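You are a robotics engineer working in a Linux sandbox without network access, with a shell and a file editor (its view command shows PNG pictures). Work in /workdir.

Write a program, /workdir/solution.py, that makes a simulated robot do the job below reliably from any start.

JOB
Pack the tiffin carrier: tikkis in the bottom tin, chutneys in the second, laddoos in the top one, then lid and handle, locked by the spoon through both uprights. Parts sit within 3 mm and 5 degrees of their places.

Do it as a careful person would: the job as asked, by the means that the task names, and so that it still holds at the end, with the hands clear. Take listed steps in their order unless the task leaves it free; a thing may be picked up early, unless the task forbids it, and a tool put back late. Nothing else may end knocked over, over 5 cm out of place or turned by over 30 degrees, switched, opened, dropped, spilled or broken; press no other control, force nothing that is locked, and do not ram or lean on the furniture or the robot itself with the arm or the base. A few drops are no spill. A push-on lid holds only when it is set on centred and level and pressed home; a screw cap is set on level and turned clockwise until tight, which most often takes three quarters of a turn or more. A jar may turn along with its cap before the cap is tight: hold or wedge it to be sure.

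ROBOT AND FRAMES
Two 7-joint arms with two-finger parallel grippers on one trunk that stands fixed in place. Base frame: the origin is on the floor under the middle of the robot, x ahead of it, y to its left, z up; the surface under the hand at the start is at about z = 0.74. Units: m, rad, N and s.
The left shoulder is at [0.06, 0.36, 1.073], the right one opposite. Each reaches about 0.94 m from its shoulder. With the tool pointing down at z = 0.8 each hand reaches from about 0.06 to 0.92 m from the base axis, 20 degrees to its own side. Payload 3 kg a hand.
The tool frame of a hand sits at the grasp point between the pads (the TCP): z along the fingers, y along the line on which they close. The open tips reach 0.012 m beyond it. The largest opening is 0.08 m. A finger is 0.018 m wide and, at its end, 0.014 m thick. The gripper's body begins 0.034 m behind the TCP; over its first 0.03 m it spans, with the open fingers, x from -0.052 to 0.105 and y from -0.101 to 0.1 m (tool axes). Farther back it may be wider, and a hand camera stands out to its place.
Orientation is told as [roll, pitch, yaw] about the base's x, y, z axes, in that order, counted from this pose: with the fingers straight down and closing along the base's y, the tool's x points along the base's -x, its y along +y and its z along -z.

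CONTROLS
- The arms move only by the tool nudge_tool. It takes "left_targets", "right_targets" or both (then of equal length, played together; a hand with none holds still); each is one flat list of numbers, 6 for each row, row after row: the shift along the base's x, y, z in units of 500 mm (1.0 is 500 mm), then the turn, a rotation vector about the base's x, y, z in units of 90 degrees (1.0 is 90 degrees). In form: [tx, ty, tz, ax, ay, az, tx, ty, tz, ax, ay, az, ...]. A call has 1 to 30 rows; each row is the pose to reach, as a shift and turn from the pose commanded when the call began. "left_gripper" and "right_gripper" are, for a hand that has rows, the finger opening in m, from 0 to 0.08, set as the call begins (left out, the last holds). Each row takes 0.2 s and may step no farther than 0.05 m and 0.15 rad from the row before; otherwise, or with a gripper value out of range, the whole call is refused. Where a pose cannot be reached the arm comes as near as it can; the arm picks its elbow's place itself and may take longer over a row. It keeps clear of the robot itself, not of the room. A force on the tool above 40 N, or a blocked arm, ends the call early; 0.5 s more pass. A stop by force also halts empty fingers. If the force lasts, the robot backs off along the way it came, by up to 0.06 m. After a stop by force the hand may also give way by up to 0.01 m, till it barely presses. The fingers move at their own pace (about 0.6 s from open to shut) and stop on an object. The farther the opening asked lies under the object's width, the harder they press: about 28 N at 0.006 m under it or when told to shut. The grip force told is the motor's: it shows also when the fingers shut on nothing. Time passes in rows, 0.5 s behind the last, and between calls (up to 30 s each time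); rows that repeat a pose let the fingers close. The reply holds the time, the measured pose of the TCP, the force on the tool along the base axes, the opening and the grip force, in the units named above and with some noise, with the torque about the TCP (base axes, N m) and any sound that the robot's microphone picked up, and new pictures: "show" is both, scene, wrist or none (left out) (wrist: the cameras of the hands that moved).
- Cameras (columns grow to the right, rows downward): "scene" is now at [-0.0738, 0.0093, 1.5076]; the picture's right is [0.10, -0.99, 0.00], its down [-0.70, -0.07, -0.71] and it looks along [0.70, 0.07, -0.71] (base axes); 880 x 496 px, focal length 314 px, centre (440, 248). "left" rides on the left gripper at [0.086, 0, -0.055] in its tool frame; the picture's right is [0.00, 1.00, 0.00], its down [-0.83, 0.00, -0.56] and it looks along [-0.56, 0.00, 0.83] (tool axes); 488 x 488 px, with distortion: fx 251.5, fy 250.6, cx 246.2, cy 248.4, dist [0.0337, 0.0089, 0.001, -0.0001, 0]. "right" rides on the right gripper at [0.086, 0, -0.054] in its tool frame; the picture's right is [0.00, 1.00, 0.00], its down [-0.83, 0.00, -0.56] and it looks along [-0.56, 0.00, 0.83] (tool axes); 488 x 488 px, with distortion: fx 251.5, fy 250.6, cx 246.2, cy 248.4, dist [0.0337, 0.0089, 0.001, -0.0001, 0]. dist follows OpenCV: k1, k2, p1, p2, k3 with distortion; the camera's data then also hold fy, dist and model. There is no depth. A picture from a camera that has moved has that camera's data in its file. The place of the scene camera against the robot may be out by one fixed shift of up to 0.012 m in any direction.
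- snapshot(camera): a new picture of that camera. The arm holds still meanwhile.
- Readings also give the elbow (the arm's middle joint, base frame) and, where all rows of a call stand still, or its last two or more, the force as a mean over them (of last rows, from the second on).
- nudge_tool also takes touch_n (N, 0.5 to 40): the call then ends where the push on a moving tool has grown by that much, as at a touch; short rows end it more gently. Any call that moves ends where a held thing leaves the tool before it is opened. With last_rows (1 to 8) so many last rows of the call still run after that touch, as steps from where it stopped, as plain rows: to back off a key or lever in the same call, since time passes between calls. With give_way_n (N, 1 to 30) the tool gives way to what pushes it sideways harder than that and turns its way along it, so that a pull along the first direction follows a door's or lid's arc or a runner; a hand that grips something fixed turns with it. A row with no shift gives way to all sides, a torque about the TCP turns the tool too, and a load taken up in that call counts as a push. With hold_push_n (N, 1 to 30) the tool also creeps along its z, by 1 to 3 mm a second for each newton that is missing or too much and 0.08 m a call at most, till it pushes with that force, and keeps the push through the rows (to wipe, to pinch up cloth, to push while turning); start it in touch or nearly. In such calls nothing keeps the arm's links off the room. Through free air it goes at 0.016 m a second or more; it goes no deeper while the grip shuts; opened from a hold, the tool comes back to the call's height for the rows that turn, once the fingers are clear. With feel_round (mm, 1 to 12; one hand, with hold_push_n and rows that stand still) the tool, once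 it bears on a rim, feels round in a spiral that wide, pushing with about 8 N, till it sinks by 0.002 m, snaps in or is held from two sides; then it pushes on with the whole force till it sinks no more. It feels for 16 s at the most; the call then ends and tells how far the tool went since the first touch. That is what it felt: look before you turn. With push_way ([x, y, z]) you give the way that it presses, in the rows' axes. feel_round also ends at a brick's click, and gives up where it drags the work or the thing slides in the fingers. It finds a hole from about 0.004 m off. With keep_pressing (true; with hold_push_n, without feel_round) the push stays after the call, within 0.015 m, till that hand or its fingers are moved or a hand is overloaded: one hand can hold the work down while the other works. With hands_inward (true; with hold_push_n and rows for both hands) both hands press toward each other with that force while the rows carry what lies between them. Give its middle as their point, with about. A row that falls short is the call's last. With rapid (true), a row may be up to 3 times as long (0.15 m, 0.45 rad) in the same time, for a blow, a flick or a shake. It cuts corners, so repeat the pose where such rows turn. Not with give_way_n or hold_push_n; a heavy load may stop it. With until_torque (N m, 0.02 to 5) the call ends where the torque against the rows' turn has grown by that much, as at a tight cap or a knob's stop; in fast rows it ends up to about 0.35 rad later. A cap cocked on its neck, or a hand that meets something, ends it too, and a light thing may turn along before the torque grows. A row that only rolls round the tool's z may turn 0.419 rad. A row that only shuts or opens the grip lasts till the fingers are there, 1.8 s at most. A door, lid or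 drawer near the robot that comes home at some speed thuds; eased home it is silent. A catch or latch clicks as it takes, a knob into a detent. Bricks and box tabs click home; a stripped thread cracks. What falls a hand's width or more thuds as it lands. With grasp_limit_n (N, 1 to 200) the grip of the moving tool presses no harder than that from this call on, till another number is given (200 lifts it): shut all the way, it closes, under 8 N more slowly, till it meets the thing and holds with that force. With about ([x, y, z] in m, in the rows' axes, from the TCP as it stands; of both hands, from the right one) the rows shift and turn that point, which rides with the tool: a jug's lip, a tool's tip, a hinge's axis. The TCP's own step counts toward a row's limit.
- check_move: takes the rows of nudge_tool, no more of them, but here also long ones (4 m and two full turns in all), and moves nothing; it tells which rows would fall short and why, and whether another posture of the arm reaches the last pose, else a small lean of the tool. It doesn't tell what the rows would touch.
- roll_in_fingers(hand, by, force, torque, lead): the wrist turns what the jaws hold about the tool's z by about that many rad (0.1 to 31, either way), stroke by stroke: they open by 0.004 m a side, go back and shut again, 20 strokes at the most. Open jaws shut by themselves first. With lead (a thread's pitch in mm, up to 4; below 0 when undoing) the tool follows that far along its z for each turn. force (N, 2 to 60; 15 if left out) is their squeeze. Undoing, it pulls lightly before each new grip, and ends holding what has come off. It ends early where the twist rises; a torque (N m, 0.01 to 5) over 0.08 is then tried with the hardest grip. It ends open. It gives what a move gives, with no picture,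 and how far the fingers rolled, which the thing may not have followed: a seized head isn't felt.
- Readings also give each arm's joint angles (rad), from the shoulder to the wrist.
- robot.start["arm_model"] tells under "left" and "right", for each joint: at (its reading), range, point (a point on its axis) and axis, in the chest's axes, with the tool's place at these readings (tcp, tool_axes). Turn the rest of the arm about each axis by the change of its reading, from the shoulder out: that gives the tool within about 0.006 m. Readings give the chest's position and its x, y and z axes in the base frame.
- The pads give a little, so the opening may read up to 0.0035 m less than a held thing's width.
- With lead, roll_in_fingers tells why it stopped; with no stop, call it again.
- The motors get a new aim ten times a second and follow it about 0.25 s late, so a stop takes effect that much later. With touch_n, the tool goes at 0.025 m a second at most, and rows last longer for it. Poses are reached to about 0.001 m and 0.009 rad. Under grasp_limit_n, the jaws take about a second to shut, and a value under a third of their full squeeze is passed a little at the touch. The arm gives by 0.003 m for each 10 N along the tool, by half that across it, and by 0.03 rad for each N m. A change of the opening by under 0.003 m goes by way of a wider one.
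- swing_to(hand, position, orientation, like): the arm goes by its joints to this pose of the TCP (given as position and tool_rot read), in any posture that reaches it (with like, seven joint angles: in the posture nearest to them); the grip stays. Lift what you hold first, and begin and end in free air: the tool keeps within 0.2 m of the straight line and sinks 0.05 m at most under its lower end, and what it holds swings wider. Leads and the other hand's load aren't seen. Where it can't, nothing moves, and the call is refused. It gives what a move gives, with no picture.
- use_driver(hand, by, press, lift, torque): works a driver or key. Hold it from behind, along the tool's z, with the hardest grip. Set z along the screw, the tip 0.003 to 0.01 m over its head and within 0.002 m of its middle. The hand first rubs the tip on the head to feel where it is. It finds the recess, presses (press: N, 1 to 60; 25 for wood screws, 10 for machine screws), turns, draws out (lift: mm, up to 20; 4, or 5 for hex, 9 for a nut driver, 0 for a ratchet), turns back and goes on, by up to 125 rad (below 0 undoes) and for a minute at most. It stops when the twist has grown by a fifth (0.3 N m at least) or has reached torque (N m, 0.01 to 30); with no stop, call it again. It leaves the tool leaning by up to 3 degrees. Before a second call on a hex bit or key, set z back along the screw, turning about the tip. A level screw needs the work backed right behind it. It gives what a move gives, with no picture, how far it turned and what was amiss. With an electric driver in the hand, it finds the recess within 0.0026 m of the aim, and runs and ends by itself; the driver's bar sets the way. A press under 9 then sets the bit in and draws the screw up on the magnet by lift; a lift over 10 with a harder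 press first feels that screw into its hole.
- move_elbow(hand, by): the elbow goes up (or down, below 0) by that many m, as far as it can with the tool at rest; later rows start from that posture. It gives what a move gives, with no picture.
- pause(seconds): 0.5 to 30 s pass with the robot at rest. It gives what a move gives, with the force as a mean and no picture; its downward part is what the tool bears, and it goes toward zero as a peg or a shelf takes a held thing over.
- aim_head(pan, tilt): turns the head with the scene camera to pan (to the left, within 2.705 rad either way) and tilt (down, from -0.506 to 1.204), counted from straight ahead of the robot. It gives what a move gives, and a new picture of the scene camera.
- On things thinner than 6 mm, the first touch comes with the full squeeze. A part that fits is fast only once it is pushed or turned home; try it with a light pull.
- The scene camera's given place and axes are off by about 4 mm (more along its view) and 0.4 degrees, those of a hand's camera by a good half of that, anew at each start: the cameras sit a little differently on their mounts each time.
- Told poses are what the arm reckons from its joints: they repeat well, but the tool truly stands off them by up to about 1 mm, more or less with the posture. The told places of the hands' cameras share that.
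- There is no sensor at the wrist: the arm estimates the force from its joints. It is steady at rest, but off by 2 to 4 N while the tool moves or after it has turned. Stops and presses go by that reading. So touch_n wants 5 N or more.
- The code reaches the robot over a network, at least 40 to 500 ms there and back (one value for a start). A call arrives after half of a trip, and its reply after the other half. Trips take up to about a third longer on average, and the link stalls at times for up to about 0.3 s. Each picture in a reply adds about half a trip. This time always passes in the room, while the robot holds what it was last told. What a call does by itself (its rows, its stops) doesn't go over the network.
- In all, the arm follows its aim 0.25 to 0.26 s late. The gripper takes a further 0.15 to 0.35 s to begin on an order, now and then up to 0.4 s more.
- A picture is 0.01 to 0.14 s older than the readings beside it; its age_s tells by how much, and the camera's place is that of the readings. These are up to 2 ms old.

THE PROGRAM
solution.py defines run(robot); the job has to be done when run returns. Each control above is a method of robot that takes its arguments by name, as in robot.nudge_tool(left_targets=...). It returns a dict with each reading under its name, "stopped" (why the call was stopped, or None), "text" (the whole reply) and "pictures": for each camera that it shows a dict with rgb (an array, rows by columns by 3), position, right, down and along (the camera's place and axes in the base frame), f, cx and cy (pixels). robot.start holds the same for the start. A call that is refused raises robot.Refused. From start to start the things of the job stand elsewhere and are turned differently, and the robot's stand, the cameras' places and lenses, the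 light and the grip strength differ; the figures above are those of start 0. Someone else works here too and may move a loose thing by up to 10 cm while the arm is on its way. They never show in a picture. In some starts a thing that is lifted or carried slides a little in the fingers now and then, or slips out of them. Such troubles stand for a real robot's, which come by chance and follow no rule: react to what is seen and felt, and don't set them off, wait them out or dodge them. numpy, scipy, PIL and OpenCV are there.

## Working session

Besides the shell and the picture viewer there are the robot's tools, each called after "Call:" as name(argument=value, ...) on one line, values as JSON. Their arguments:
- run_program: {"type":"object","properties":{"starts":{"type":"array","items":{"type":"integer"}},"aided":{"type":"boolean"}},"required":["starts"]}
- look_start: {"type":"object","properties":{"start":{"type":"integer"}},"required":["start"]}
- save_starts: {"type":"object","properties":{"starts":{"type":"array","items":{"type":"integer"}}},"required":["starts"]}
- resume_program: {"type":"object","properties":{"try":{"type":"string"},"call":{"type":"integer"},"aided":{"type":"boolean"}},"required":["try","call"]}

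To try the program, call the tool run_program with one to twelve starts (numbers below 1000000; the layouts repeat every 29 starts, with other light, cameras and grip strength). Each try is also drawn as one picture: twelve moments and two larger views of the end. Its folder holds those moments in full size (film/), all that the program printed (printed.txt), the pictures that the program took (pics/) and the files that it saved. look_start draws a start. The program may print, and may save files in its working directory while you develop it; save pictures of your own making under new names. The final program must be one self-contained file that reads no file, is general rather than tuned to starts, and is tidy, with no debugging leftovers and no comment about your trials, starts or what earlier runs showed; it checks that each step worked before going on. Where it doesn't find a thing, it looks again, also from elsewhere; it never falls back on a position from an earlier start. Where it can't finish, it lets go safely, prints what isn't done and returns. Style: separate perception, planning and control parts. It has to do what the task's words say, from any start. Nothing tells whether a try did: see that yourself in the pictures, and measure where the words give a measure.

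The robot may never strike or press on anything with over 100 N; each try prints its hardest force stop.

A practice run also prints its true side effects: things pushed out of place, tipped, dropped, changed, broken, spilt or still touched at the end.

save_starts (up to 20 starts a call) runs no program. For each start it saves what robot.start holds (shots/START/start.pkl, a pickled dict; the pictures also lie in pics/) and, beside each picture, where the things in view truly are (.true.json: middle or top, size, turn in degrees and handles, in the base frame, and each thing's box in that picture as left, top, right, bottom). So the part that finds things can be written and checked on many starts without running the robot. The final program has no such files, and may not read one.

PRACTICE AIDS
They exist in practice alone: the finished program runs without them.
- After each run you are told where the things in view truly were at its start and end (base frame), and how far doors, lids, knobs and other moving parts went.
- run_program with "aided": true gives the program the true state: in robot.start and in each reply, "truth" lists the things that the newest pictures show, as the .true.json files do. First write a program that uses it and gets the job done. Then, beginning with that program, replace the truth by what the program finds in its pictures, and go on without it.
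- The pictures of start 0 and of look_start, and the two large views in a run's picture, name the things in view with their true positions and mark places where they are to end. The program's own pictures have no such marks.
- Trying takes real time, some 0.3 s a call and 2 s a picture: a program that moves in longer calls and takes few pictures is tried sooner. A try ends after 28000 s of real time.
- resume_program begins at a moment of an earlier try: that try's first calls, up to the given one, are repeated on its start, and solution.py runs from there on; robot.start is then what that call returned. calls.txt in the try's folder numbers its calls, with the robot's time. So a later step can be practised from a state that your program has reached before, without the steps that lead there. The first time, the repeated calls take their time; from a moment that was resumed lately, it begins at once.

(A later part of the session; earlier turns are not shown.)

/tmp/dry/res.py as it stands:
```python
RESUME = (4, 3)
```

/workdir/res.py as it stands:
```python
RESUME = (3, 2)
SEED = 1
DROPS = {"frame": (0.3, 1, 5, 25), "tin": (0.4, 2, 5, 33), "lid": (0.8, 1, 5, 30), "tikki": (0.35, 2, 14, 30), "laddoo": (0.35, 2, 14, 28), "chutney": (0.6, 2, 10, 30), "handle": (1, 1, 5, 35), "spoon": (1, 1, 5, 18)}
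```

```bash
cd /workdir && cat src/60_control.py; sed -n 1,270p src/70_job.py
```

```text
# ============================================================================
# Control
# ============================================================================

REST_SWIVEL = -0.25


class Trouble(Exception):
    """A step did not go as planned; the job looks again and tries anew."""


def require(condition, trouble):
    if not condition:
        raise Trouble(trouble)


def timed_legs(path, stride):
    """Cuts a path at its corners into legs of rows that speed up and slow down gently."""
    points = path[:1]
    for pose in path[1:]:
        if np.abs(step_between(points[-1], pose)).max() > 5e-5:
            points.append(pose)
    if len(points) == 1:
        return [points]
    steps = np.array([step_between(a, b) for a, b in zip(points, points[1:])])
    steps /= np.repeat([stride, 0.135], 3)
    marks = np.r_[0, np.cumsum(np.maximum(norm(steps[:, :3]), norm(steps[:, 3:])))]
    corners = marks[np.r_[True, (unit(steps[1:]) * unit(steps[:-1])).sum(1) < 0.4, True]]
    cuts = np.unique(np.concatenate([ticks(a, b, 19) for a, b in zip(corners, corners[1:])]))
    legs = []
    for begin, length in zip(cuts, np.diff(cuts)):
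        rows = np.arange(np.ceil(length + min(2, 2 * length)))
        speeds = np.minimum(3, np.minimum(rows + 1, len(rows) - rows))
        places = np.interp(begin + length * np.cumsum(speeds) / speeds.sum(), marks,
                           np.arange(len(points)))
        legs.append([blend(points[k], points[k + 1], place - k) for k, place in
                     zip(np.minimum(places.astype(int), len(points) - 2), places)])
    return legs


class Rig:
    """The robot, its latest readings and its two arms."""

    def __init__(self, robot):
        self.robot, self.readings = robot, dict(robot.start)
        self.arms = {side: Arm(self, side) for side in ("left", "right")}
        self.left, self.right = self.arms.values()

    def call(self, control, **arguments):
        try:
            reply = getattr(self.robot, control)(**arguments)
        except self.robot.Refused as refusal:
            raise Trouble(f"{control} was refused: {refusal}") from refusal
        self.readings.update(reply)
        return reply

    def nudge(self, rows, **options):
        """Plays rows of poses on one arm or both. Gives why that stopped early, or None."""
        count = max(map(len, rows.values()))
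        for arm, poses in rows.items():
            steps = [step_between(arm.aim, pose) for pose in (poses + poses[-1:] * count)[:count]]
            options[arm.side + "_targets"] = (steps / np.repeat([0.5, np.pi / 2], 3)).ravel().tolist()
        stopped = self.call("nudge_tool", **options)["stopped"]
        for arm, poses in rows.items():
            lost = stopped or arm.miss(poses[-1]) > 0.003
            arm.aim = blend(poses[-1], arm.pose, 1 if lost else 0.2)
        return stopped

    def go_both(self, goals):
        """Moves both arms straight through free air."""
        legs = {arm: timed_legs([arm.aim, goal], 0.045) for arm, goal in goals.items()}
        for k in range(max(map(len, legs.values()))):
            stopped = self.nudge({arm: own[k] + own[k][-1:] for arm, own in legs.items() if k < len(own)})
            if stopped:
                raise Trouble(f"the arms were stopped: {stopped}")


class Arm:
    """One arm with its gripper and camera."""

    def __init__(self, rig, side):
        self.rig, self.side = rig, side
        self.mount = inverse(self.pose) @ camera_pose(rig.readings["pictures"][side])
        self.mount_error = np.zeros(6)
        self.aim = self.pose  # the commanded pose, which rows count from

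    def reading(self, name):
        return np.array(self.rig.readings[f"{self.side}_{name}"], float)

    @property
    def pose(self):
        attitude = Rotation.from_euler("xyz", self.reading("tool_rot")).as_matrix()
        return make_pose(self.reading("position"), attitude @ TOOL_DOWN)

    @property
    def opening(self):
        return float(self.reading("width"))

    @property
    def swivel(self):
        """The upper arm's roll, which drifts from move to move and swings the elbow out."""
        return self.reading("joint angles")[2]

    def straighten(self):
        """Resets the swivel. The hand must be in free air, pointing down and unturned."""
        inward = bearing(self.aim[:3, 3] - SHOULDERS[self.side]) * np.sign(MIDDLE_TWIST[self.side])
        self.aim = self.pose
        self.rig.call("swing_to", hand=self.side, position=self.reading("position").tolist(),
                      orientation=self.reading("tool_rot").tolist(),
                      like=[inward - REST_SWIVEL, 0.2, REST_SWIVEL, 2.0, 0.0, 1.0, inward])

    def look(self, with_readings=False):
        """A view from the hand. Once the mount is calibrated, the arm's reading gives its place."""
        if with_readings:
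            self.rig.nudge({self: [self.aim]}, show="wrist")
        else:
            self.rig.call("snapshot", camera=self.side)
        picture = dict(self.rig.readings["pictures"][self.side])
        tool = camera_pose(picture) @ inverse(self.mount)
        if self.mount_error.any():
            picture["position"] = picture["position"] + (self.reading("position") - tool[:3, 3])
            tool[:3, 3] = self.reading("position")
        view = View(picture, tool, self.opening)
        view.correct(self.mount_error)
        return view

    def play(self, path, stride, dwell=0, **options):
        """Follows a path in as few calls as it can. Gives why that stopped early, or None."""
        calls = []
        for leg in timed_legs([self.aim, *path], stride):
            if calls and len(calls[-1]) + len(leg) <= 22:
                calls[-1] += leg
            else:
                calls.append(leg)
        calls[-1] += calls[-1][-1:] * dwell
        for rows in calls:
            if stopped := self.rig.nudge({self: rows}, **options):
                return stopped
        return None

    def miss(self, goal):
        """How far the tool is from a pose; a turn counts by what it moves 0.1 m away."""
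        step = step_between(self.pose, goal)
        return max(norm(step[:3]), 0.1 * norm(step[3:]))

    def go(self, *path, stride=0.04, opening=None):
        """Follows a path through free air, setting the fingers on the way."""
        options = {} if opening is None else {self.side + "_gripper": opening}
        for way in (path, path[-1:]):
            if stopped := self.play(way, stride, dwell=1, **options):
                raise Trouble(f"the {self.side} arm was {stopped}")
            if self.miss(path[-1]) < 0.003:
                return
        raise Trouble(f"the {self.side} arm fell {self.miss(path[-1]):.3f} m short")

    def feel(self, *path, touch=9, stride=0.04):
        """Follows a path slowly until a touch. Gives how far from its end the tool stopped."""
        stopped = self.play(path, stride, touch_n=touch)
        if stopped: print("feel", (step_between(path[-1], self.pose) * 1e3).round(1), stopped[:70], self.reading("force"))  # DBG
        if stopped and "as much as was asked" not in stopped:
            raise Trouble(f"the {self.side} arm was {stopped}")
        return norm(path[-1][:3, 3] - self.pose[:3, 3])

    def fingers(self, opening, force=200):
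        self.rig.nudge({self: [self.aim]}, grasp_limit_n=force, **{self.side + "_gripper": opening})
        for _ in range(4):
            before = self.opening
            if abs(before - opening) < 0.001 or opening == 0 and self.reading("finger_force") > 5:
                break
            self.rig.call("pause", seconds=0.5)


# ============================================================================
# Control: looking, taking and putting down
# ============================================================================

# Per stop: x, the left hand's y, the right hand's y, z, and how many degrees the hands turn in.
SURVEY = [(0.56, 0.17, -0.32, 1.10, 0), (0.56, 0.40, -0.10, 1.10, 0), (0.56, 0.60, 0.12, 1.10, 0),
          (0.68, 0.50, 0.0, 1.02, 0), (0.68, 0.25, -0.22, 1.02, 0)]
SIDE_SURVEY = [(0.77, 0.28, -0.13, 1.02, 70), (0.77, 0.55, -0.34, 1.02, 70),
               (0.57, 0.55, -0.36, 1.00, 40), (0.55, 0.30, -0.12, 1.00, 40)]
WIDE_OPEN = 0.08


class Hold:
    """A thing in a hand."""

    def __init__(self, arm, thing, plan):
        self.arm, self.thing, self.plan = arm, thing, plan
        self.origin, self.in_hand = thing.pose, inverse(arm.aim) @ thing.pose
        self.way_back = []  # tool poses to pass before the thing is free to be lifted

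    def points(self):
        return np.vstack([hand_points(self.plan.grip.width),
                          apply(self.in_hand, self.thing.shape.skin[::7])])

    def tool_for(self, pose, above=0.0):
        return shifted(pose @ inverse(self.in_hand), above * Z)

    def is_firm(self):
        width = self.plan.grip.width
        return 0.7 * width - 0.0008 < self.arm.opening < width + 0.006

    def check(self, *views, blockers=()):
        """Makes sure that the thing is still held, and measures how it lies in the fingers."""
        shape = self.thing.shape
        require(self.is_firm(), f"the {shape.name} is not in the fingers")
        if views:
            tool = self.arm.pose if shape is SPOON else views[0].tool
            in_hand = fit_in_hand(shape, self.in_hand, tool, views, blockers)
            require(in_hand is not None, f"the {shape.name} lies amiss in the fingers")
            self.in_hand, self.thing.pose = in_hand, tool @ in_hand

    def look(self):
        """Checks the hold in the hand's own picture, unless that cannot tell how the thing lies."""
        view, shape = self.arm.look(), self.thing.shape
        unclear = shape is SPOON or shape.tint and tilt_of(self.origin) > DEG
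        self.check(*[] if unclear else [view])
        return view


class Worker:
    """The robot at the table: what it knows of the scene, and its basic skills."""

    def __init__(self, robot):
        self.rig, self.scene, self.hold = Rig(robot), Scene(), None
        self.shunned = []  # tool poses at which something went wrong

    def relief(self, *left_out):
        return Relief(self.scene.besides(*left_out), self.shunned)

    def survey(self, stops):
        """Looks over the whole table with both hands' cameras and finds everything anew."""
        views = {arm: [] for arm in self.rig.arms.values()}
        for x, left_y, right_y, z, inward in stops:
            self.rig.go_both({arm: make_pose((x, y, z), turn(yaw * DEG * Z) @ TOOL_DOWN)
                              for arm, y, yaw in zip(views, (left_y, right_y), (-inward, inward))})
            for arm in views:
                views[arm].append(arm.look())
        for arm in views:
            if not arm.mount_error.any():
                arm.mount_error = calibrate_mount(views[arm])
        __import__("pickle").dump({a.side: a.mount_error for a in views}, open("mount.pkl", "wb"))  # DBG
        require(self.scene.find_all(sum(views.values(), [])), "the frame is not to be seen")
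        print("scene", [(t.shape.name, t.position.round(3).tolist(), round(tilt_of(t.pose) / DEG)) for t in self.scene.things])  # DBG

    def refind(self, thing, views, spread):
        held = [self.hold.thing] if self.hold else []
        shaded = thing in self.scene.packed
        require(follow(thing, views, self.scene.blockers(thing) + held, spread, shaded),
                f"the {thing.shape.name} is not where it was")

    def look_at(self, arm, target, distance, depression, **choices):
        tool = viewpoint(self.relief(), arm.side, target, distance, depression * DEG, **choices)
        require(tool is not None, f"the {arm.side} hand finds no place to look from")
        self.travel(arm, tool, WIDE_OPEN)
        return arm.look(with_readings=bool(self.hold))

    def travel(self, arm, goal, opening=None, stay_above=False):
        """Brings a hand, with what it holds, over everything to a pose or to above it."""
        hold = self.hold if self.hold and self.hold.arm is arm else None
        points = hold.points() if hold else hand_points(max(arm.opening, opening or 0))
        path = self.relief(hold and hold.thing).route(arm.side, arm.aim, goal, points)
        arm.go(*path[:-1] if stay_above else path, opening=opening)

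    def retire(self, arm):
        """Brings an arm to its side of the table, and its elbow up."""
        rest = rest_poses(self.scene.furnishings)[arm.side]
        if arm.miss(rest) > 0.02:
            self.travel(arm, rest, WIDE_OPEN)
        if abs(arm.swivel - REST_SWIVEL) > 0.2:
            arm.straighten()

    def call_on(self, side):
        """Gives one arm the table, in a good posture; the other goes to its side."""
        for arm in sorted(self.rig.arms.values(), key=lambda arm: arm.side == side):
            if arm.side != side or abs(arm.swivel) > 0.55:
                self.retire(arm)
        return self.rig.arms[side]

    def grip(self, thing, plan):
        """Shuts the fingers on a thing, after a last look at it."""
        name = thing.shape.name
        require(plan, f"no hand can bring the {name} to its place")
        arm, grip = self.call_on(plan.side), plan.grip
        print("take", thing.shape.name, plan.side, "cost", round(plan.cost, 1), "lean", round(tilt_of(grip.tool @ make_pose((0, 0, 0), TOOL_DOWN)) / DEG), "raised", round(plan.raised * 1e3, 1), "drop", round(plan.drop * 1e3, 1))  # DBG
        thing.pose = spun(thing.pose, plan.spin)
        self.travel(arm, shifted(thing.pose @ grip.tool, 0.075 * Z), max(0.05, grip.opening))
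        self.refind(thing, [arm.look()], LYING if thing.shape.tint else STANDING)
        tool = shifted(thing.pose @ grip.tool, plan.raised * Z)
        arm.go(shifted(tool, 0.04 * Z), opening=grip.opening)
        require(arm.feel(tool) < 0.003, f"the fingers met something on their way to the {name}")
        self.hold = Hold(arm, thing, plan)
        arm.fingers(0, grip.force)
        print("width", arm.opening, arm.reading("finger_force"))  # DBG
        self.hold.check()
        return self.hold

    def take(self, thing, plan):
        """Grips a thing and lifts it a little."""
        hold = self.grip(thing, plan)
        hold.arm.go(shifted(hold.arm.aim, 0.03 * Z), stride=0.02)
        hold.look()
        return hold

    def let_go(self, *way_out):
        """Opens the fingers just enough and draws the hand back, straight up if no way is given."""
        hold, arm = self.hold, self.hold.arm
        if hold.is_firm():
            hold.thing.pose = arm.pose @ hold.in_hand
        self.hold = None
        arm.fingers(min(max(hold.plan.grip.release, arm.opening + 0.004, 0.011), WIDE_OPEN))
        arm.go(*way_out or [shifted(arm.aim, 0.075 * Z)], stride=0.025)

    def move(self, thing, goals, **choices):
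        """Carries a thing to one of some poses in the open. Gives the arm, or None if none can."""
        plan = plan_transfer(self.relief(thing), thing, goals, **choices)
        if not plan:
            return None
        hold = self.take(thing, plan)
        goal = shifted(spun(goals[plan.goal], plan.goal_spin), plan.drop * Z)
        self.travel(hold.arm, hold.tool_for(goal, 0.04))
        hold.look()
        require(hold.arm.feel(hold.tool_for(goal, 0.02), hold.tool_for(goal, -0.0005)) < 0.007,
                f"something lies where the {thing.shape.name} was to go")
        self.let_go()
        return hold.arm

    def slide(self, thing, goal, most_cost=np.inf):
        """Draws a thing a few mm along what it stands on. Tells whether a hand could get at it."""
        plan = plan_transfer(self.relief(thing), thing, [thing.pose])
        if within_reach := bool(plan) and plan.cost < most_cost:
            hold = self.grip(thing, plan)
            print("slide", thing.shape.name, ((goal[:3, 3] - thing.position) * 1e3).round(1))  # DBG
            hold.arm.feel(shifted(hold.arm.aim, (goal[:3, 3] - thing.position) * (1, 1, 0)))
            self.let_go()
        return within_reach

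    def put_back(self):
        """Returns what is held to where it was taken from, and lets go of it in any case."""
        if hold := self.hold:
            try:
                self.rig.call("pause", seconds=1.0)
                if hold.is_firm() and hold.way_back:
                    require(hold.arm.feel(*hold.way_back) < 0.005, "the way back is blocked")
                if hold.is_firm() and hold.arm.miss(hold.tool_for(hold.origin)) > 0.006:
                    self.travel(hold.arm, hold.tool_for(hold.origin, 0.03))
                    hold.arm.feel(hold.tool_for(hold.origin))
            finally:
                self.let_go()

    def make_safe(self):
        """Empties the hands and brings them to their sides, as far as that can be done."""
        arms = sorted(self.rig.arms.values(), key=lambda arm: -arm.aim[2, 3])
        for step in [self.put_back] + [partial(self.retire, arm) for arm in 2 * arms]:
            try:
                step()
            except Trouble as trouble:
                print(f"Trouble while making safe: {trouble}")


# ============================================================================
# The job
# ============================================================================

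MOST_SETBACKS = 7  # in a row, without any progress between them
MOST_CORRECTIONS = 5  # of the food's places, per tin
OFF, FAR_OFF = 0.0028, 0.005  # food that lies far off its place takes the room of the next piece


class Job(Worker):
    """Packs the carrier step by step, and goes on from whatever state a setback has left."""

    def __init__(self, robot):
        super().__init__(robot)
        self.filled, self.corrections = 0, 0

    def loose(self, shape):
        things = self.scene.loose_ones(shape)
        require(things, f"a {shape.name} is not to be seen")
        return things

    # ---- checking the carrier

    def inspect(self):
        """Measures the frame, its topmost part and the food in that, from three sides."""
        scene, frame, part = self.scene, self.scene.frame, self.scene.arrived()
        nearer = min(self.rig.arms.values(), key=lambda arm: flat_distance(arm.aim, frame.pose))
        arm, target = self.call_on(nearer.side), seat(frame, max(1, len(scene.stack)))[:3, 3]
        sides = np.arange(25, 56, 10) * DEG * (1 if arm.pose[1, 0] < 0 else -1)
        views = [self.look_at(arm, frame.position + 0.1 * Z, 0.26, 48, azimuths=sides),
                 self.look_at(arm, target, 0.22, 80, azimuths=AHEAD),
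                 self.look_at(arm, frame.position + 0.1 * Z, 0.26, 48, azimuths=-sides)]
        top = part if part and part.shape is not SPOON else [frame, *scene.stack][-1]
        if top is frame:
            self.refind(frame, views, STANDING_FLAT)
            frame.pose = levelled(frame.pose, TABLE_Z)
            return
        self.refind(top, views, spread_of())
        require(scene.find_uprights(views, top), "the frame is not where it was")
        if part and part.shape is SPOON:
            found = find_on_stack(scene, views)
            require(found, "the spoon is not in the uprights")
            part.pose = found[0].pose
        if not part and self.filled < len(scene.stack) <= len(MENU):
            scene.count_packed(Overlay(views))

    def refind_carrier(self, view):
        """Measures the carrier's top again in one view; the rest of it goes along."""
        scene = self.scene
        top = [scene.frame, *scene.stack][-1]
        before = top.pose
        self.refind(top, [view], STANDING_FLAT)
        shift, top.pose = top.position - before[:3, 3], before
        require(norm(shift) < 0.006, "the carrier has moved")
        scene.move_carrier(shifted(scene.frame.pose, shift * (1, 1, 0)))

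    # ---- the frame, the tins and the lid

    def stand_frame(self):
        """Moves the empty frame to where both arms reach it, with its uprights left and right."""
        scene = self.scene
        stand = Thing(FRAME, frame_stand(scene))
        self.make_room(stand)
        if stand.pose is not scene.frame.pose:
            require(self.move(scene.frame, [stand.pose]), "no hand can move the frame")
            scene.frame.pose = stand.pose
            self.make_room(stand)
        self.inspect()

    def make_room(self, stand):
        """Moves aside the food that would be under the carrier, or out of reach behind it."""
        for food in self.scene.loose:
            if food.shape.tint and is_hemmed_in(food, stand, self.scene.furnishings):
                self.park(food, stand)

    def stack_vessel(self, shape):
        """Lowers a tin, or the lid, between the uprights onto the stack."""
        scene, level = self.scene, len(self.scene.stack)
        plans = {thing: plan_transfer(self.relief(thing), thing, [seat(scene.frame, level)],
                                      sides=("left", "right")) for thing in self.loose(shape)}
```

```bash
cd /workdir && sed -n 270,610p src/70_job.py
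```

```text
                                      sides=("left", "right")) for thing in self.loose(shape)}
        vessel = scene.arrived() or min(plans, key=lambda thing: (
            plans[thing].cost - 1000 * max(0, thing.position[2] - MAT_Z - 0.003)
            if plans[thing] else np.inf))
        hold = self.take(vessel, plans[vessel])
        arm = hold.arm

        def over_seat(height, toward_middle=0.001):
            goal = spun(seat(scene.frame, level), hold.plan.goal_spin)
            off = [scene.frame, *scene.stack][-1].position[:2] - goal[:2, 3]
            goal[:2, 3] += unit(off) * max(0, norm(off) - toward_middle)
            return hold.tool_for(goal, height)

        clear = UPRIGHT_TOP - level * TIN_PITCH + 0.015
        self.travel(arm, over_seat(clear) @ make_pose(hold.in_hand[:3, 3] * (0, 1.7, 0)))
        self.refind_carrier(hold.look())
        arm.go(over_seat(clear))
        require(arm.feel(over_seat(0.011)) < 0.002, f"the {shape.name} caught on its way down")
        for toward_middle in (0.001, 0.0):
            hold.look()
            arm.go(over_seat(0.009, toward_middle))
            if arm.feel(over_seat(-0.001, toward_middle)) < 0.0035:
                self.let_go(shifted(arm.aim, 0.10 * Z))
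                return vessel
            arm.go(over_seat(0.011))
        raise Trouble(f"the {shape.name} does not go home")

    def centre_vessel(self):
        """Draws the top tin, or the lid, to the frame's middle if it sits off it."""
        scene = self.scene
        for _ in range(2):
            if (flat_distance(scene.stack[-1].pose, scene.frame.pose) > 0.0024
                    and self.slide(scene.stack[-1], scene.frame.pose)):
                self.inspect()

    # ---- the food

    def park(self, food, *keep_free):
        """Sets a piece of food down in a free place, as upright as it can. Tells whether it did."""
        scene, tilt = self.scene, tilt_of(food.pose)
        leans = [SELF_RIGHTING] + [lean for lean in HALF_WAY_UP if lean < tilt - 35 * DEG]
        choices = [(lean, keep_free) for lean in leans] + [(tilt, [food, *keep_free])] * int(tilt > DEG)
        for lean, taken in choices:
            if arm := self.move(food, parking_places(scene, food, lean, taken), most_drop=0.004,
                                grips=GRIPS[food.shape] + RESCUE_GRIPS[food.shape]):
                break
        else:
            return False
        if food in scene.packed:
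            scene.packed.remove(food)
            scene.loose.append(food)
        scene.lay_flat(food)
        views = [arm.look(), self.look_at(arm, food.position, 0.2, 45)]
        found = find_food(Overlay(views), {food.shape: 1}, MAT_Z, scene.blockers(food),
                          ~away_from([food], 0.02))
        require(found, f"the {food.shape.name} is not where it was put")
        food.pose = found[0].pose
        scene.rest(food)
        return True

    def draw_carrier(self, shift):
        """Draws the carrier over the table by the rim of its top tin."""
        scene, tin = self.scene, self.scene.stack[-1]
        before = tin.pose
        require(self.slide(tin, shifted(before, shift)), "no hand can get at the carrier")
        tin.pose = before
        scene.move_carrier(shifted(scene.frame.pose, shift))
        self.inspect()

    def bring_out(self, food):
        """Parks a piece of food; if the carrier hems it in, that is drawn aside meanwhile."""
        if not self.park(food) and 0.07 < flat_distance(food.pose, self.scene.frame.pose) < 0.14:
            shift = side_step(self.scene, food)
            self.draw_carrier(shift)
            self.park(food, Thing(FRAME, shifted(self.scene.frame.pose, -shift)))
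            self.draw_carrier(-shift)

    def plan_packing(self, food):
        """The free places for a piece of food, in the top tin's own axes, and a way there."""
        places = food_places(self.scene, food)
        goals = [self.scene.tin_floor() @ place for place in places]
        grips = GRIPS[food.shape] + RESCUE_GRIPS[food.shape] * (food in self.scene.packed)
        return places, plan_transfer(self.relief(food), food, goals, most_drop=0.032, grips=grips)

    def pack(self, food):
        """Puts a piece of food in a free one of its places in the top tin."""
        scene = self.scene
        places, plan = self.plan_packing(food)
        require(places, f"there is no room for the {food.shape.name} in the tin")
        for most_cost in (13, np.inf, np.inf, np.inf):
            if not plan or plan.cost > most_cost or tilt_of(food.pose) > DEG:
                (self.park if plan else self.bring_out)(food)
                places, plan = self.plan_packing(food)
        hold = self.take(food, plan)
        arm, place = hold.arm, spun(places[plan.goal], plan.goal_spin)

        def way_in():
            goal = scene.tin_floor() @ place
            tool = hold.tool_for(goal)
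            tool[2, 3] = max(tool[2, 3], (goal @ plan.grip.tool)[2, 3] + plan.raised + plan.drop)
            gate = self.relief(food).gate(arm.side, tool, hand_points(plan.grip.release))
            return gate, shifted(tool, 0.03 * Z), shifted(tool, 0.0005 * Z)

        self.travel(arm, shifted(way_in()[0], 0.04 * Z), stay_above=True)
        above = arm.pose
        self.refind_carrier(hold.look())
        gate, over, tool = way_in()
        arm.go(gate, stride=0.025)
        require(arm.feel(over, tool) < 0.008, f"the {food.shape.name} met something in the tin")
        self.let_go(over, gate, make_pose((*gate[:2, 3], above[2, 3]), gate[:3, :3]))
        food.pose = scene.tin_floor() @ place
        if food in scene.loose:
            scene.loose.remove(food)
            scene.packed.append(food)
        view = arm.look()
        self.refind_carrier(view)
        self.refind(food, [view], LYING)

    def correct_food(self, tolerance):
        """Moves one piece that lies off its place in the tin. Tells whether it did."""
        for food in self.scene.packed * (self.corrections < MOST_CORRECTIONS):
            floor = self.scene.tin_floor()
            goal = min((floor @ place for place in food_places(self.scene, food)),
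                       key=partial(flat_distance, food.pose), default=food.pose)
            off = np.inf if tilt_of(food.pose) > DEG else flat_distance(goal, food.pose)
            if off > tolerance:
                self.corrections += 1
                if off < 0.008 and self.slide(food, goal, 10 if off < FAR_OFF else np.inf):
                    return True
                if off > FAR_OFF and self.plan_packing(food)[1]:
                    self.pack(food)
                    return True
        return False

    def fill_tin(self):
        """Packs the top tin until a close look finds all its food in place."""
        scene = self.scene
        while True:
            if self.correct_food(OFF):
                self.inspect()
            elif not scene.lacking():
                break
            else:
                while scene.lacking() and not self.correct_food(FAR_OFF):
                    self.pack(min(self.loose(scene.lacking()[0]), key=packing_order))
                self.inspect()
        self.filled, self.corrections = self.filled + 1, 0

    # ---- the handle and the spoon

    def fit_handle(self, shape):
        """Lowers the handle's slots over the tips of the uprights."""
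        scene, handle = self.scene, self.loose(shape)[0]
        goal = seat(scene.frame, len(scene.stack))
        hold = self.take(handle, plan_transfer(self.relief(handle), handle, [goal]))
        arm, tips = hold.arm, Thing(FRAME_TOP, scene.frame.pose)

        def over_tips(along, across, height):
            pose = tips.pose @ make_pose((along, across, UPRIGHT_TOP + height))
            return hold.tool_for(spun(pose, hold.plan.goal_spin))

        self.travel(arm, over_tips(0, 0.032, 0.012))
        views = []
        for across in (0.032, -0.032):
            arm.go(over_tips(0, across, 0.012), stride=0.02)
            views.append(hold.look())
            views[-1].blockers = [Thing(HANDLE, handle.pose)]
        require(follow(tips, views, scene.stack, spread_of(0.006, 0.001, 1e-4, 1e-4)),
                "the uprights are not where they were")
        home = SEAT_HEIGHTS[len(scene.stack)] - UPRIGHT_TOP
        for along in (0, 0.0013, -0.0013):
            arm.go(over_tips(along, 0, 0.006), stride=0.02)
            if arm.feel(over_tips(along, 0, home), touch=7, stride=0.0025) < 0.004:
                self.let_go()
                return handle
            arm.go(over_tips(along, 0, 0.006), stride=0.02)
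            hold.look()
        raise Trouble("the handle does not go over the uprights")

    def take_spoon(self, spoon):
        """Grips the spoon next to its bowl, after laying it on the rests if that is needed."""
        scene = self.scene
        nearly_home = seat(scene.frame, len(scene.stack)) @ make_pose(-0.03 * X)

        def plan():
            return plan_transfer(self.relief(spoon), spoon, [nearly_home], sides=("right",))

        if scene.arrived():
            return self.grip(spoon, plan())
        if not plan() and self.move(spoon, [spoon_place(scene)], grips=SPOON_MIDDLE_GRIPS):
            views = [self.look_at(self.call_on("right"), spoon.position, 0.2, angle, azimuths=AHEAD)
                     for angle in (70, 40)]
            self.refind(spoon, views, [0.006, 0.006, 0.003, 0.002, 0.05, 0.05])
        return self.take(spoon, plan())

    def thread_spoon(self, shape):
        """Threads the spoon through both uprights while the left hand's camera watches."""
        scene, spoon = self.scene, self.loose(shape)[0]
        tips, begun = Thing(FRAME_TOP, scene.frame.pose), bool(scene.arrived())
        hold = self.take_spoon(spoon)
        arm, left = hold.arm, self.rig.left

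        def tip_at(along, rise=0.0):
            """The tool pose for a place of the tip; a rise tilts the stem about the other hole."""
            pivot = -np.sign(along) * UPRIGHT_X
            stem = make_pose(pivot * X, turn(rise / (pivot - along) * Y))
            return hold.tool_for(tips.pose @ stem @ make_pose((along - pivot - STEM_HALF) * X),
                                 HOLE_Z - STEM_HEIGHT / 2)

        def measure(*views):
            """Measures the spoon against the holes. Gives how far the uprights have moved."""
            before = apply(tips.pose, HOLE_Z * Z)
            across, yaw = (0.01, 0.02) if len(views) > 1 else (2e-5, 1e-4)
            require(follow(tips, views, scene.stack, [0.01, across, 0.003, 1e-4, 1e-3, yaw]),
                    "the uprights are not where they were")
            hold.check(*views, blockers=[tips, *scene.stack])
            print("tip", (apply(inverse(tips.pose) @ spoon.pose, (STEM_HALF, 0, 0.0015 - HOLE_Z)) * 1e3).round(1), arm.reading("force"))  # DBG
            return norm(apply(tips.pose, HOLE_Z * Z) - before)

        def watch(distance, depression, aside, last):
            """A view from the left hand, clear of the right one on its way to a last pose."""
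            way = [apply(blend(arm.aim, last, share), HAND_BODY) for share in np.linspace(0, 1, 5)]
            return self.look_at(left, apply(tips.pose, (-0.035, 0, HOLE_Z)), distance, depression,
                                azimuths=bearing(-tips.pose[:3, 1]) - np.array(aside) * DEG,
                                keep_from=np.vstack(way))

        if begun:
            hold.way_back = [arm.aim]
            arm.feel(tip_at(min(scene.tip_of(spoon), UPRIGHT_X - 0.012)))
        else:
            self.travel(arm, tip_at(-UPRIGHT_X - 0.025))
            hold.way_back = [arm.aim]
        spoon.pose = arm.aim @ hold.in_hand
        measure(watch(0.24, 50, (25, 35, 45), arm.aim),
                watch(0.21, 17, (10, 20, 30), tip_at(UPRIGHT_X + 0.006)))
        for upright in (-UPRIGHT_X, UPRIGHT_X)[begun:]:
            for rise in (0, -0.0016, 0.0016, -0.003, 0.003):
                arm.feel(tip_at(upright - 0.012), tip_at(upright - 0.006))
                measure(left.look(with_readings=True))
                arm.go(tip_at(upright - 0.005, rise))
                short = arm.feel(tip_at(upright + 0.003, rise))
                if measure(left.look(with_readings=True)) < 0.0015 and short < 0.0015:
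                    break
            else:
                raise Trouble("the spoon does not go into the hole")
        arm.feel(tip_at(UPRIGHT_X + 0.006))
        self.let_go(shifted(arm.aim, 0.03 * Z))
        self.retire(left)
        return spoon

    def centre_spoon(self, spoon):
        """Pushes on an end of the spoon until its stem is centred in the frame."""
        scene, beyond, last = self.scene, 0.0, None
        for pushes in range(6):
            lacking = STEM_HALF - scene.tip_of(spoon)
            if abs(lacking) < (0.0018 if pushes < 3 else 0.0025):
                return
            side, yaw, bowl = ("right", 0, BOWL_LENGTH) if lacking > 0 else ("left", np.pi, 0)
            beyond = beyond + min(abs(lacking), 0.002) if side == last else -0.0007
            along, last = beyond - STEM_HALF - bowl - FINGER_WIDTH / 2, side
            end = spun(seat(scene.frame, 5), yaw) @ make_pose((along, 0, 0.006), TOOL_DOWN)
            start = end @ make_pose((abs(lacking) + beyond + 0.008) * X)
            arm = self.call_on(side)
            self.travel(arm, start, 0.0)
            arm.feel(end)
            arm.go(start)
            self.inspect()
        raise Trouble("the spoon does not come to its place")

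    # ---- the whole

    def add_part(self):
        """Brings the next part to the carrier, unless it is there already, and checks its seat."""
        scene = self.scene
        shape, part = STACK[len(scene.stack)], scene.arrived()
        if not (part and scene.is_seated(part)):
            if not part and scene.stack and scene.stack[-1].shape in (TIN, LID):
                self.centre_vessel()
            steps = {HANDLE: self.fit_handle, SPOON: self.thread_spoon}
            part = steps.get(shape, self.stack_vessel)(shape)
            self.inspect()
            require(scene.is_seated(part), f"the {shape.name} is not seated")
        if shape is SPOON:
            self.centre_spoon(part)
        scene.loose.remove(part)
        scene.stack.append(part)
        scene.packed = []

    def carry_on(self, thorough):
        """Looks over the table and does what is left to do."""
        scene = self.scene
        self.survey(SURVEY + SIDE_SURVEY * thorough)
        if scene.stack or scene.arrived():
            self.inspect()
        else:
            self.stand_frame()
        while len(scene.stack) < len(STACK):
            if self.filled < len(scene.stack) <= len(MENU):
                self.fill_tin()
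            self.add_part()

    def not_done(self):
        """The names of the things that are not yet in their places."""
        food = [shape for menu in MENU[self.filled:] for shape in menu for _ in menu[shape]]
        if self.filled < len(self.scene.stack) <= len(MENU):
            for piece in self.scene.packed:
                food.remove(piece.shape)
        return [shape.name for shape in food + STACK[len(self.scene.stack):]]

    def work(self):
        """Carries on after each setback for as long as that brings the job forward."""
        setbacks, least_left = 0, len(self.not_done())
        while self.not_done() and setbacks < MOST_SETBACKS:
            try:
                self.carry_on(thorough=setbacks > 1)
            except (Trouble, ArithmeticError, LookupError, ValueError) as trouble:
                if not isinstance(trouble, Trouble): raise  # DBG
                print(f"Trouble: {trouble}")
                self.shunned += [arm.pose for arm in self.rig.arms.values()]
                if self.hold:
                    self.shunned.append(self.hold.tool_for(self.hold.origin))
                setbacks = 1 if len(self.not_done()) < least_left else setbacks + 1
                least_left = min(least_left, len(self.not_done()))
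            finally:
                self.make_safe()


def run(robot):
    np.set_printoptions(suppress=True, linewidth=200)  # DBG
    job = Job(robot)
    globals().get("_prepare", id)(job)  # DBG
    job.work()
    left = job.not_done()
    print(f"Not done; not in place: {', '.join(left)}" if left else "The carrier is packed and locked.")
```

```bash
cd /workdir && echo "RESUME = (1, 0)" > res_tmp && tail -n +2 res.py >> res_tmp && mv res_tmp res.py && ./build.sh rec.py res.py && ls runs | tail -12 && cat pr.sh sm.sh && ./pr.sh 29/26 250 340 | cut -c1-220 | head -40; sed -n 310,320p runs/029_start26/calls.txt | cut -c1-200
```

```text
028_start20
028_start21
028_start22
028_start23
028_start24
028_start25
029_start26
029_start27
029_start28
029_start29
029_start31
029_start32
#!/bin/sh
# pr.sh run/start [from] [to]
n=$(printf %03d ${1%/*}); s=${1#*/}; [ "$s" = "$1" ] && s='*'
for f in /workdir/runs/${n}_start$s/printed.txt; do echo "== $f"; awk -F'[][]' -v a=${2:-0} -v b=${3:-99999} '$2>=a && $2<=b && $2!="" || $0 ~ /^[^[ ]/ || $0 ~ /^  File/' $f | grep -v '\] scene' | cut -c1-${W:-170}; done
#!/bin/sh
# summary of a run: takes, troubles, slides
n=$(printf %03d $1)
for d in /workdir/runs/${n}_start${2:-*}; do echo "== $(basename $d)"; grep -E "take |Trouble|slide|Not done|Traceback|feel" $d/printed.txt | sed -E 's/ chutney//; s/take ([a-z]{3})[a-z]* (.)[a-z]* cost ([0-9.]*) lean ([0-9]*) raised [0-9.]* drop ([0-9]*)\.[0-9]*/\1 \2 c\3 l\4 d\5/; s/ d0$//; s/ l0$//; s/(feel \[[^]]*\]).*/\1/; s/  */ /g' | tr '\n' '|'; echo; done
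== /workdir/runs/029_start26/printed.txt
[251] width 0.0426 9.0
[261] take tikki right cost 9.5 lean 11 raised 1.9 drop 3.2
[263] follow tikki [ 0.2  0.   0.  -0.  -0.   0. ] 0.78 44
[266] width 0.0422 8.2
[268] in hand tikki [ 0.   0.1  0.7  0.   0.1 -0. ] 0.74 30
[270] in hand tikki [-0.   0.1  0.1  0.   0.  -0. ] 0.77 30
[270] follow tin [-0.1 -0.1 -0.3 -0.8 -1.1 -0.1] 0.76 333
[275] follow tin [ 2.9 -0.4 -0.6  0.7  0.4  0.1] 0.76 330
[275] follow tikki [ 0.1  0.1 -0.  -0.  -0.   0. ] 0.76 30
[275] take tikki right cost 10.0 lean 14 raised 1.7 drop 7.4
[277] follow tikki [-0.8 -0.6  0.   0.  -0.   0. ] 0.77 45
[280] width 0.0422 9.6
[282] in hand tikki [ 0.  -0.  -0.1  0.  -0.   0. ] 0.7 30
[284] in hand tikki [ 0.  -0.  -0.1 -0.  -0.  -0. ] 0.66 30
[284] follow tin [-0.3 -0.4 -0.1 -0.4 -1.   0.1] 0.66 268
[289] follow tin [-1.9 -1.  -0.1  0.  -0.9  0. ] 0.71 323
[289] follow tikki [ 0.8 -0.1 -0.   0.  -0.  -0. ] 0.63 42
[289] Trouble: a tikki is not to be seen
[306] frames [(np.float64(0.38), [0.611, 0.084]), (np.float64(0.38), [0.611, 0.084])]
[306] on stack tin [  -3.4   -2.1    0.7 -176.3  187.4   -2.4] 0.17 1499
[314] follow tin [-1.4 -0.4 -0.3  3.3 -1.   0.3] 0.71 899
[314] follow frame [ 0.8  1.2 -0.9  0.2 -0.6 -3.4] 0.59 420
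[314] follow tikki [-1.5  0.9 -0.   0.  -0.   3.6] 0.72 91
[314] follow tikki [ 0.4  0.1 -0.   0.  -0.  14.7] 0.56 103
[314] follow tikki [-0.5  0.5 -0.   0.   0.  -4. ] 0.6 100
[314] packed [('tikki', [-24.0, -25.0, 8.5], 0), ('tikki', [-24.4, 23.0, 8.5], 0), ('tikki', [26.1, -25.2, 8.5], 0)]
[314] Trouble: no hand can bring the tikki to its place
310 730.5 s snapshot
311 734.4 s nudge_tool
312 734.7 s snapshot
313 737.6 s nudge_tool
314 737.9 s snapshot
315 754.0 s nudge_tool
316 758.0 s nudge_tool
317 758.4 s snapshot
318 758.8 s snapshot
319 761.6 s nudge_tool
320 762.1 s snapshot
```

Call:
resume_program(try="029_start26", call=315, aided=true)

```text
start 26: the program ran to its end; ended at 1481 s after 327 calls; force stops 0; side effects: none; picture: runs/030_start26/film.png
truly, at the start (base frame, m): tiffin frame middle [0.746, 0.111, 0.824], turned -93.0 degrees; tiffin tin middle [0.633, 0.308, 0.776], turned -90.0 degrees; tiffin tin middle [0.651, 0.558, 0.774], turned -179.0 degrees; tiffin tin middle [0.798, 0.308, 0.776], turned -90.0 degrees; shallow tiffin lid middle [0.841, 0.486, 0.761], turned 169.0 degrees; fried tikki middle [0.586, 0.044, 0.748], turned 3.0 degrees; laddoo middle [0.63, -0.067, 0.768], turned 84.0 degrees; fried tikki middle [0.565, -0.118, 0.76], turned 62.0 degrees; laddoo middle [0.663, -0.13, 0.768], turned -90.0 degrees; fried tikki middle [0.536, -0.203, 0.755], turned 68.0 degrees; laddoo middle [0.65, -0.183, 0.768], turned 15.0 degrees; fried tikki middle [0.564, -0.298, 0.76], turned -116.0 degrees; laddoo middle [0.632, -0.301, 0.768], turned -158.0 degrees; mint chutney middle [0.743, -0.04, 0.768], turned -90.0 degrees; tamarind chutney middle [0.854, -0.017, 0.768], turned -57.0 degrees; carrying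 handle middle [0.744, -0.213, 0.787], turned -90.0 degrees
truly, at the end (base frame, m): tiffin frame middle [0.61, 0.084, 0.824], turned -89.0 degrees; tiffin tin middle [0.61, 0.085, 0.851], turned -125.0 degrees; tiffin tin middle [0.611, 0.085, 0.809], turned 91.0 degrees; tiffin tin middle [0.611, 0.084, 0.767], turned -158.0 degrees; shallow tiffin lid middle [0.609, 0.085, 0.878], turned 179.0 degrees; carrying handle middle [0.611, 0.085, 0.91], turned -89.0 degrees; locking spoon middle [0.611, 0.061, 0.889], turned -90.0 degrees; food board middle [0.71, -0.168, 0.752], turned -90.0 degrees; tin board middle [0.715, 0.39, 0.746], turned -90.0 degrees
1.3   0.1  -3.2  -6. ] 0.68 596
[316] seated? spoon [-12.3  -0.5  -1.3] 0.2
[325] follow handle [-0.2 -0.1  0.2 -0.8 -5.5 -0.6] 0.62 914
[325] follow frame [-0.5 -0.8 -0.7  0.6 -0.2  1.1] 0.45 334
[325] on stack spoon [ 0.7 -0.  -1.1 -0.1  1.1 -1.4] 0.69 560
[326] The carrier is packed and locked.
```

```bash
cd /workdir; ./sm.sh 30; ./pr.sh 30 20 110 | cut -c1-150 | head -50; python3 fd.py 30/26; cat tr.py | head -30
```

```text
== 030_start26
[27] tik r c6.2 l32|[45] tik r c9.4 l14 d11|[70] tin l c0.0|[92] min l c6.4 l16 d7|[108] tam r c12.6 l24 d18|[131] tin l c0.1|[155] lad r c2.8 l18|[169] lad r c3.3 l18|[184] lad l c2.5 l18|[200] lad r c4.2 l18 d2|[221] lid l c0.1|[245] han r c0.1|[267] spo r c0.8 l8|[283] spo r c0.3|
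== /workdir/runs/030_start26/printed.txt
[26] follow tin [-0.2 -0.3 -0.1  0.5  5.8 -0.3] 0.72 935
[26] follow frame [ 0.9  0.9 -1.1 -0.2 -0.6 -1.5] 0.57 417
[26] follow tikki [ -2.    0.8  -0.    0.    0.  -10.6] 0.72 92
[26] follow tikki [-0.  -0.  -0.   0.   0.  21.3] 0.58 103
[26] follow tikki [-1.   0.3 -0.   0.   0.  -6.4] 0.59 100
[26] packed [('tikki', [-24.2, -24.5, 8.5], 0), ('tikki', [-24.5, 23.6, 8.5], 0), ('tikki', [26.0, -25.0, 8.5], 0)]
[27] take tikki right cost 6.2 lean 32 raised 0.8 drop 0.0
[29] follow tikki [-0.9 -0.3  0.  -0.  -0.  -0. ] 0.71 42
[32] width 0.0422 10.0
[34] in hand tikki [-0.  -0.  -0.2 -0.   0.   0. ] 0.55 29
[37] in hand tikki [-0.  -0.   0.  -0.   0.1  0. ] 0.67 29
[45] take tikki right cost 9.4 lean 14 raised 1.7 drop 11.5
[47] follow tikki [ 0.3  0.4  0.1 -0.  -0.  -0. ] 0.76 44
[50] width 0.0422 9.8
[52] in hand tikki [ 0.  -0.   0.8  0.   0.1 -0. ] 0.67 29
[55] in hand tikki [ 0.   0.   0.1  0.  -0.  -0. ] 0.54 29
[55] follow tin [ 0.7  0.1 -0.  -0.1  0.6  0. ] 0.71 249
[60] follow tin [-0.4 -0.2  0.  -0.1  0.8 -0. ] 0.7 252
[60] follow tikki [ 1.   0.6 -0.   0.  -0.  -0. ] 0.83 31
[68] follow tin [-0.  -0.1  0.1 -1.6  1.1  0.6] 0.75 867
[68] follow frame [ 0.7  1.  -1.2  0.6 -0.3  0.8] 0.56 413
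[68] follow tikki [-0.9  0.2  0.  -0.  -0.   4.3] 0.71 92
[68] follow tikki [-0.3  0.1 -0.  -0.   0.  22.1] 0.62 101
[68] follow tikki [-0.1 -0.  -0.   0.   0.  -8.9] 0.61 103
[68] follow tikki [ -1.2  -0.1   0.   -0.   -0.  -15.6] 0.62 95
[68] packed [('tikki', [-24.2, -24.8, 8.5], 0), ('tikki', [24.6, 22.7, 8.5], 0), ('tikki', [-23.9, 23.4, 8.5], 0), ('tikki', [25.9, -24.7, 8.5], 0)]
[70] take tin left cost 0.0 lean 0 raised 0.0 drop 0.0
[72] follow tin [ 0.4  0.4  0.3 -1.6  6.2 -1.1] 0.62 245
[75] width 0.003 25.0
[77] in hand tin [-0.2 -0.1 -0.6  7.9  0.9  0. ] 0.59 77
[79] in hand tin [-0.1 -0.  -0.   2.9 -2.1  0. ] 0.61 75
[79] follow tin [-0.4  1.   0.3 -0.1  0.  -0. ] 0.68 292
[82] in hand tin [ 0.2 -0.1 -0.3  1.4 -0.1  0. ] 0.74 77
[92] follow tin [-0.2 -0.1 -0.4 -6.9  9.2  0.7] 0.67 944
[92] follow frame [ 0.2 -0.6 -1.1  0.1 -0.5 -2. ] 0.59 422
[92] seated? tin [ 0.6  0.2 -0.4] 0.5
[92] take mint chutney left cost 6.4 lean 16 raised 0.0 drop 7.2
[95] follow mint chutney [ 0.5  1.1 -0.  -0.  -0.  -0. ] 0.89 52
[98] width 0.0498 8.8
[100] in hand mint chutney [ 0.  -0.   0.1  0.   0.   0. ] 0.51 39
[102] in hand mint chutney [ 0.   0.   0.1 -0.   0.   0. ] 0.52 39
[102] follow tin [-0.3  1.   0.4 -0.1 -0.2 -0. ] 0.7 219
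[107] follow tin [ 0.   0.1  0.1 -0.3 -0.4 -0. ] 0.72 316
[107] follow mint chutney [-0.5  0.2 -0.   0.   0.   0. ] 0.86 43
[108] take tamarind chutney right cost 12.6 lean 24 raised 0.0 drop 18.5
30/26 tik 0:-26,24 | tik 0:24,-23 | tik 0:24,25 | tik 58:-25,-23 | min 105:-29,-0 | tam 121:29,0 | lad 166:22,23 | lad 180:23,-23 | lad 196:-24,23 | lad 211:-23,-24 > 212:-23,-24
import sys
from dev import *
def moves(R,a=0,b=10**9,names=None,thr=0.0025):
    known=[]
    for k,(n,kw,rep) in enumerate(R.log[:b+1]):
        for t in rep.get('truth') or []:
            c=np.array(t['centre'])
            same=[o for o in known if o['name']==t['name']]
            d=[norm(np.array(o['centre'])-c) for o in same]
            if d and min(d)<thr: continue
            if d and min(d)<0.012: known.remove(same[int(np.argmin(d))])
            known.append(t)
            if k>=a and (not names or any(x in t['name'] for x in names)): print(k,t['name'],t['centre'],'yaw',t.get('yaw'),'tilt',t.get('tilt'))
if __name__=='__main__':
    R=Run(sys.argv[1],cal=False); moves(R,int(sys.argv[2]),int(sys.argv[3]),sys.argv[4:])
```

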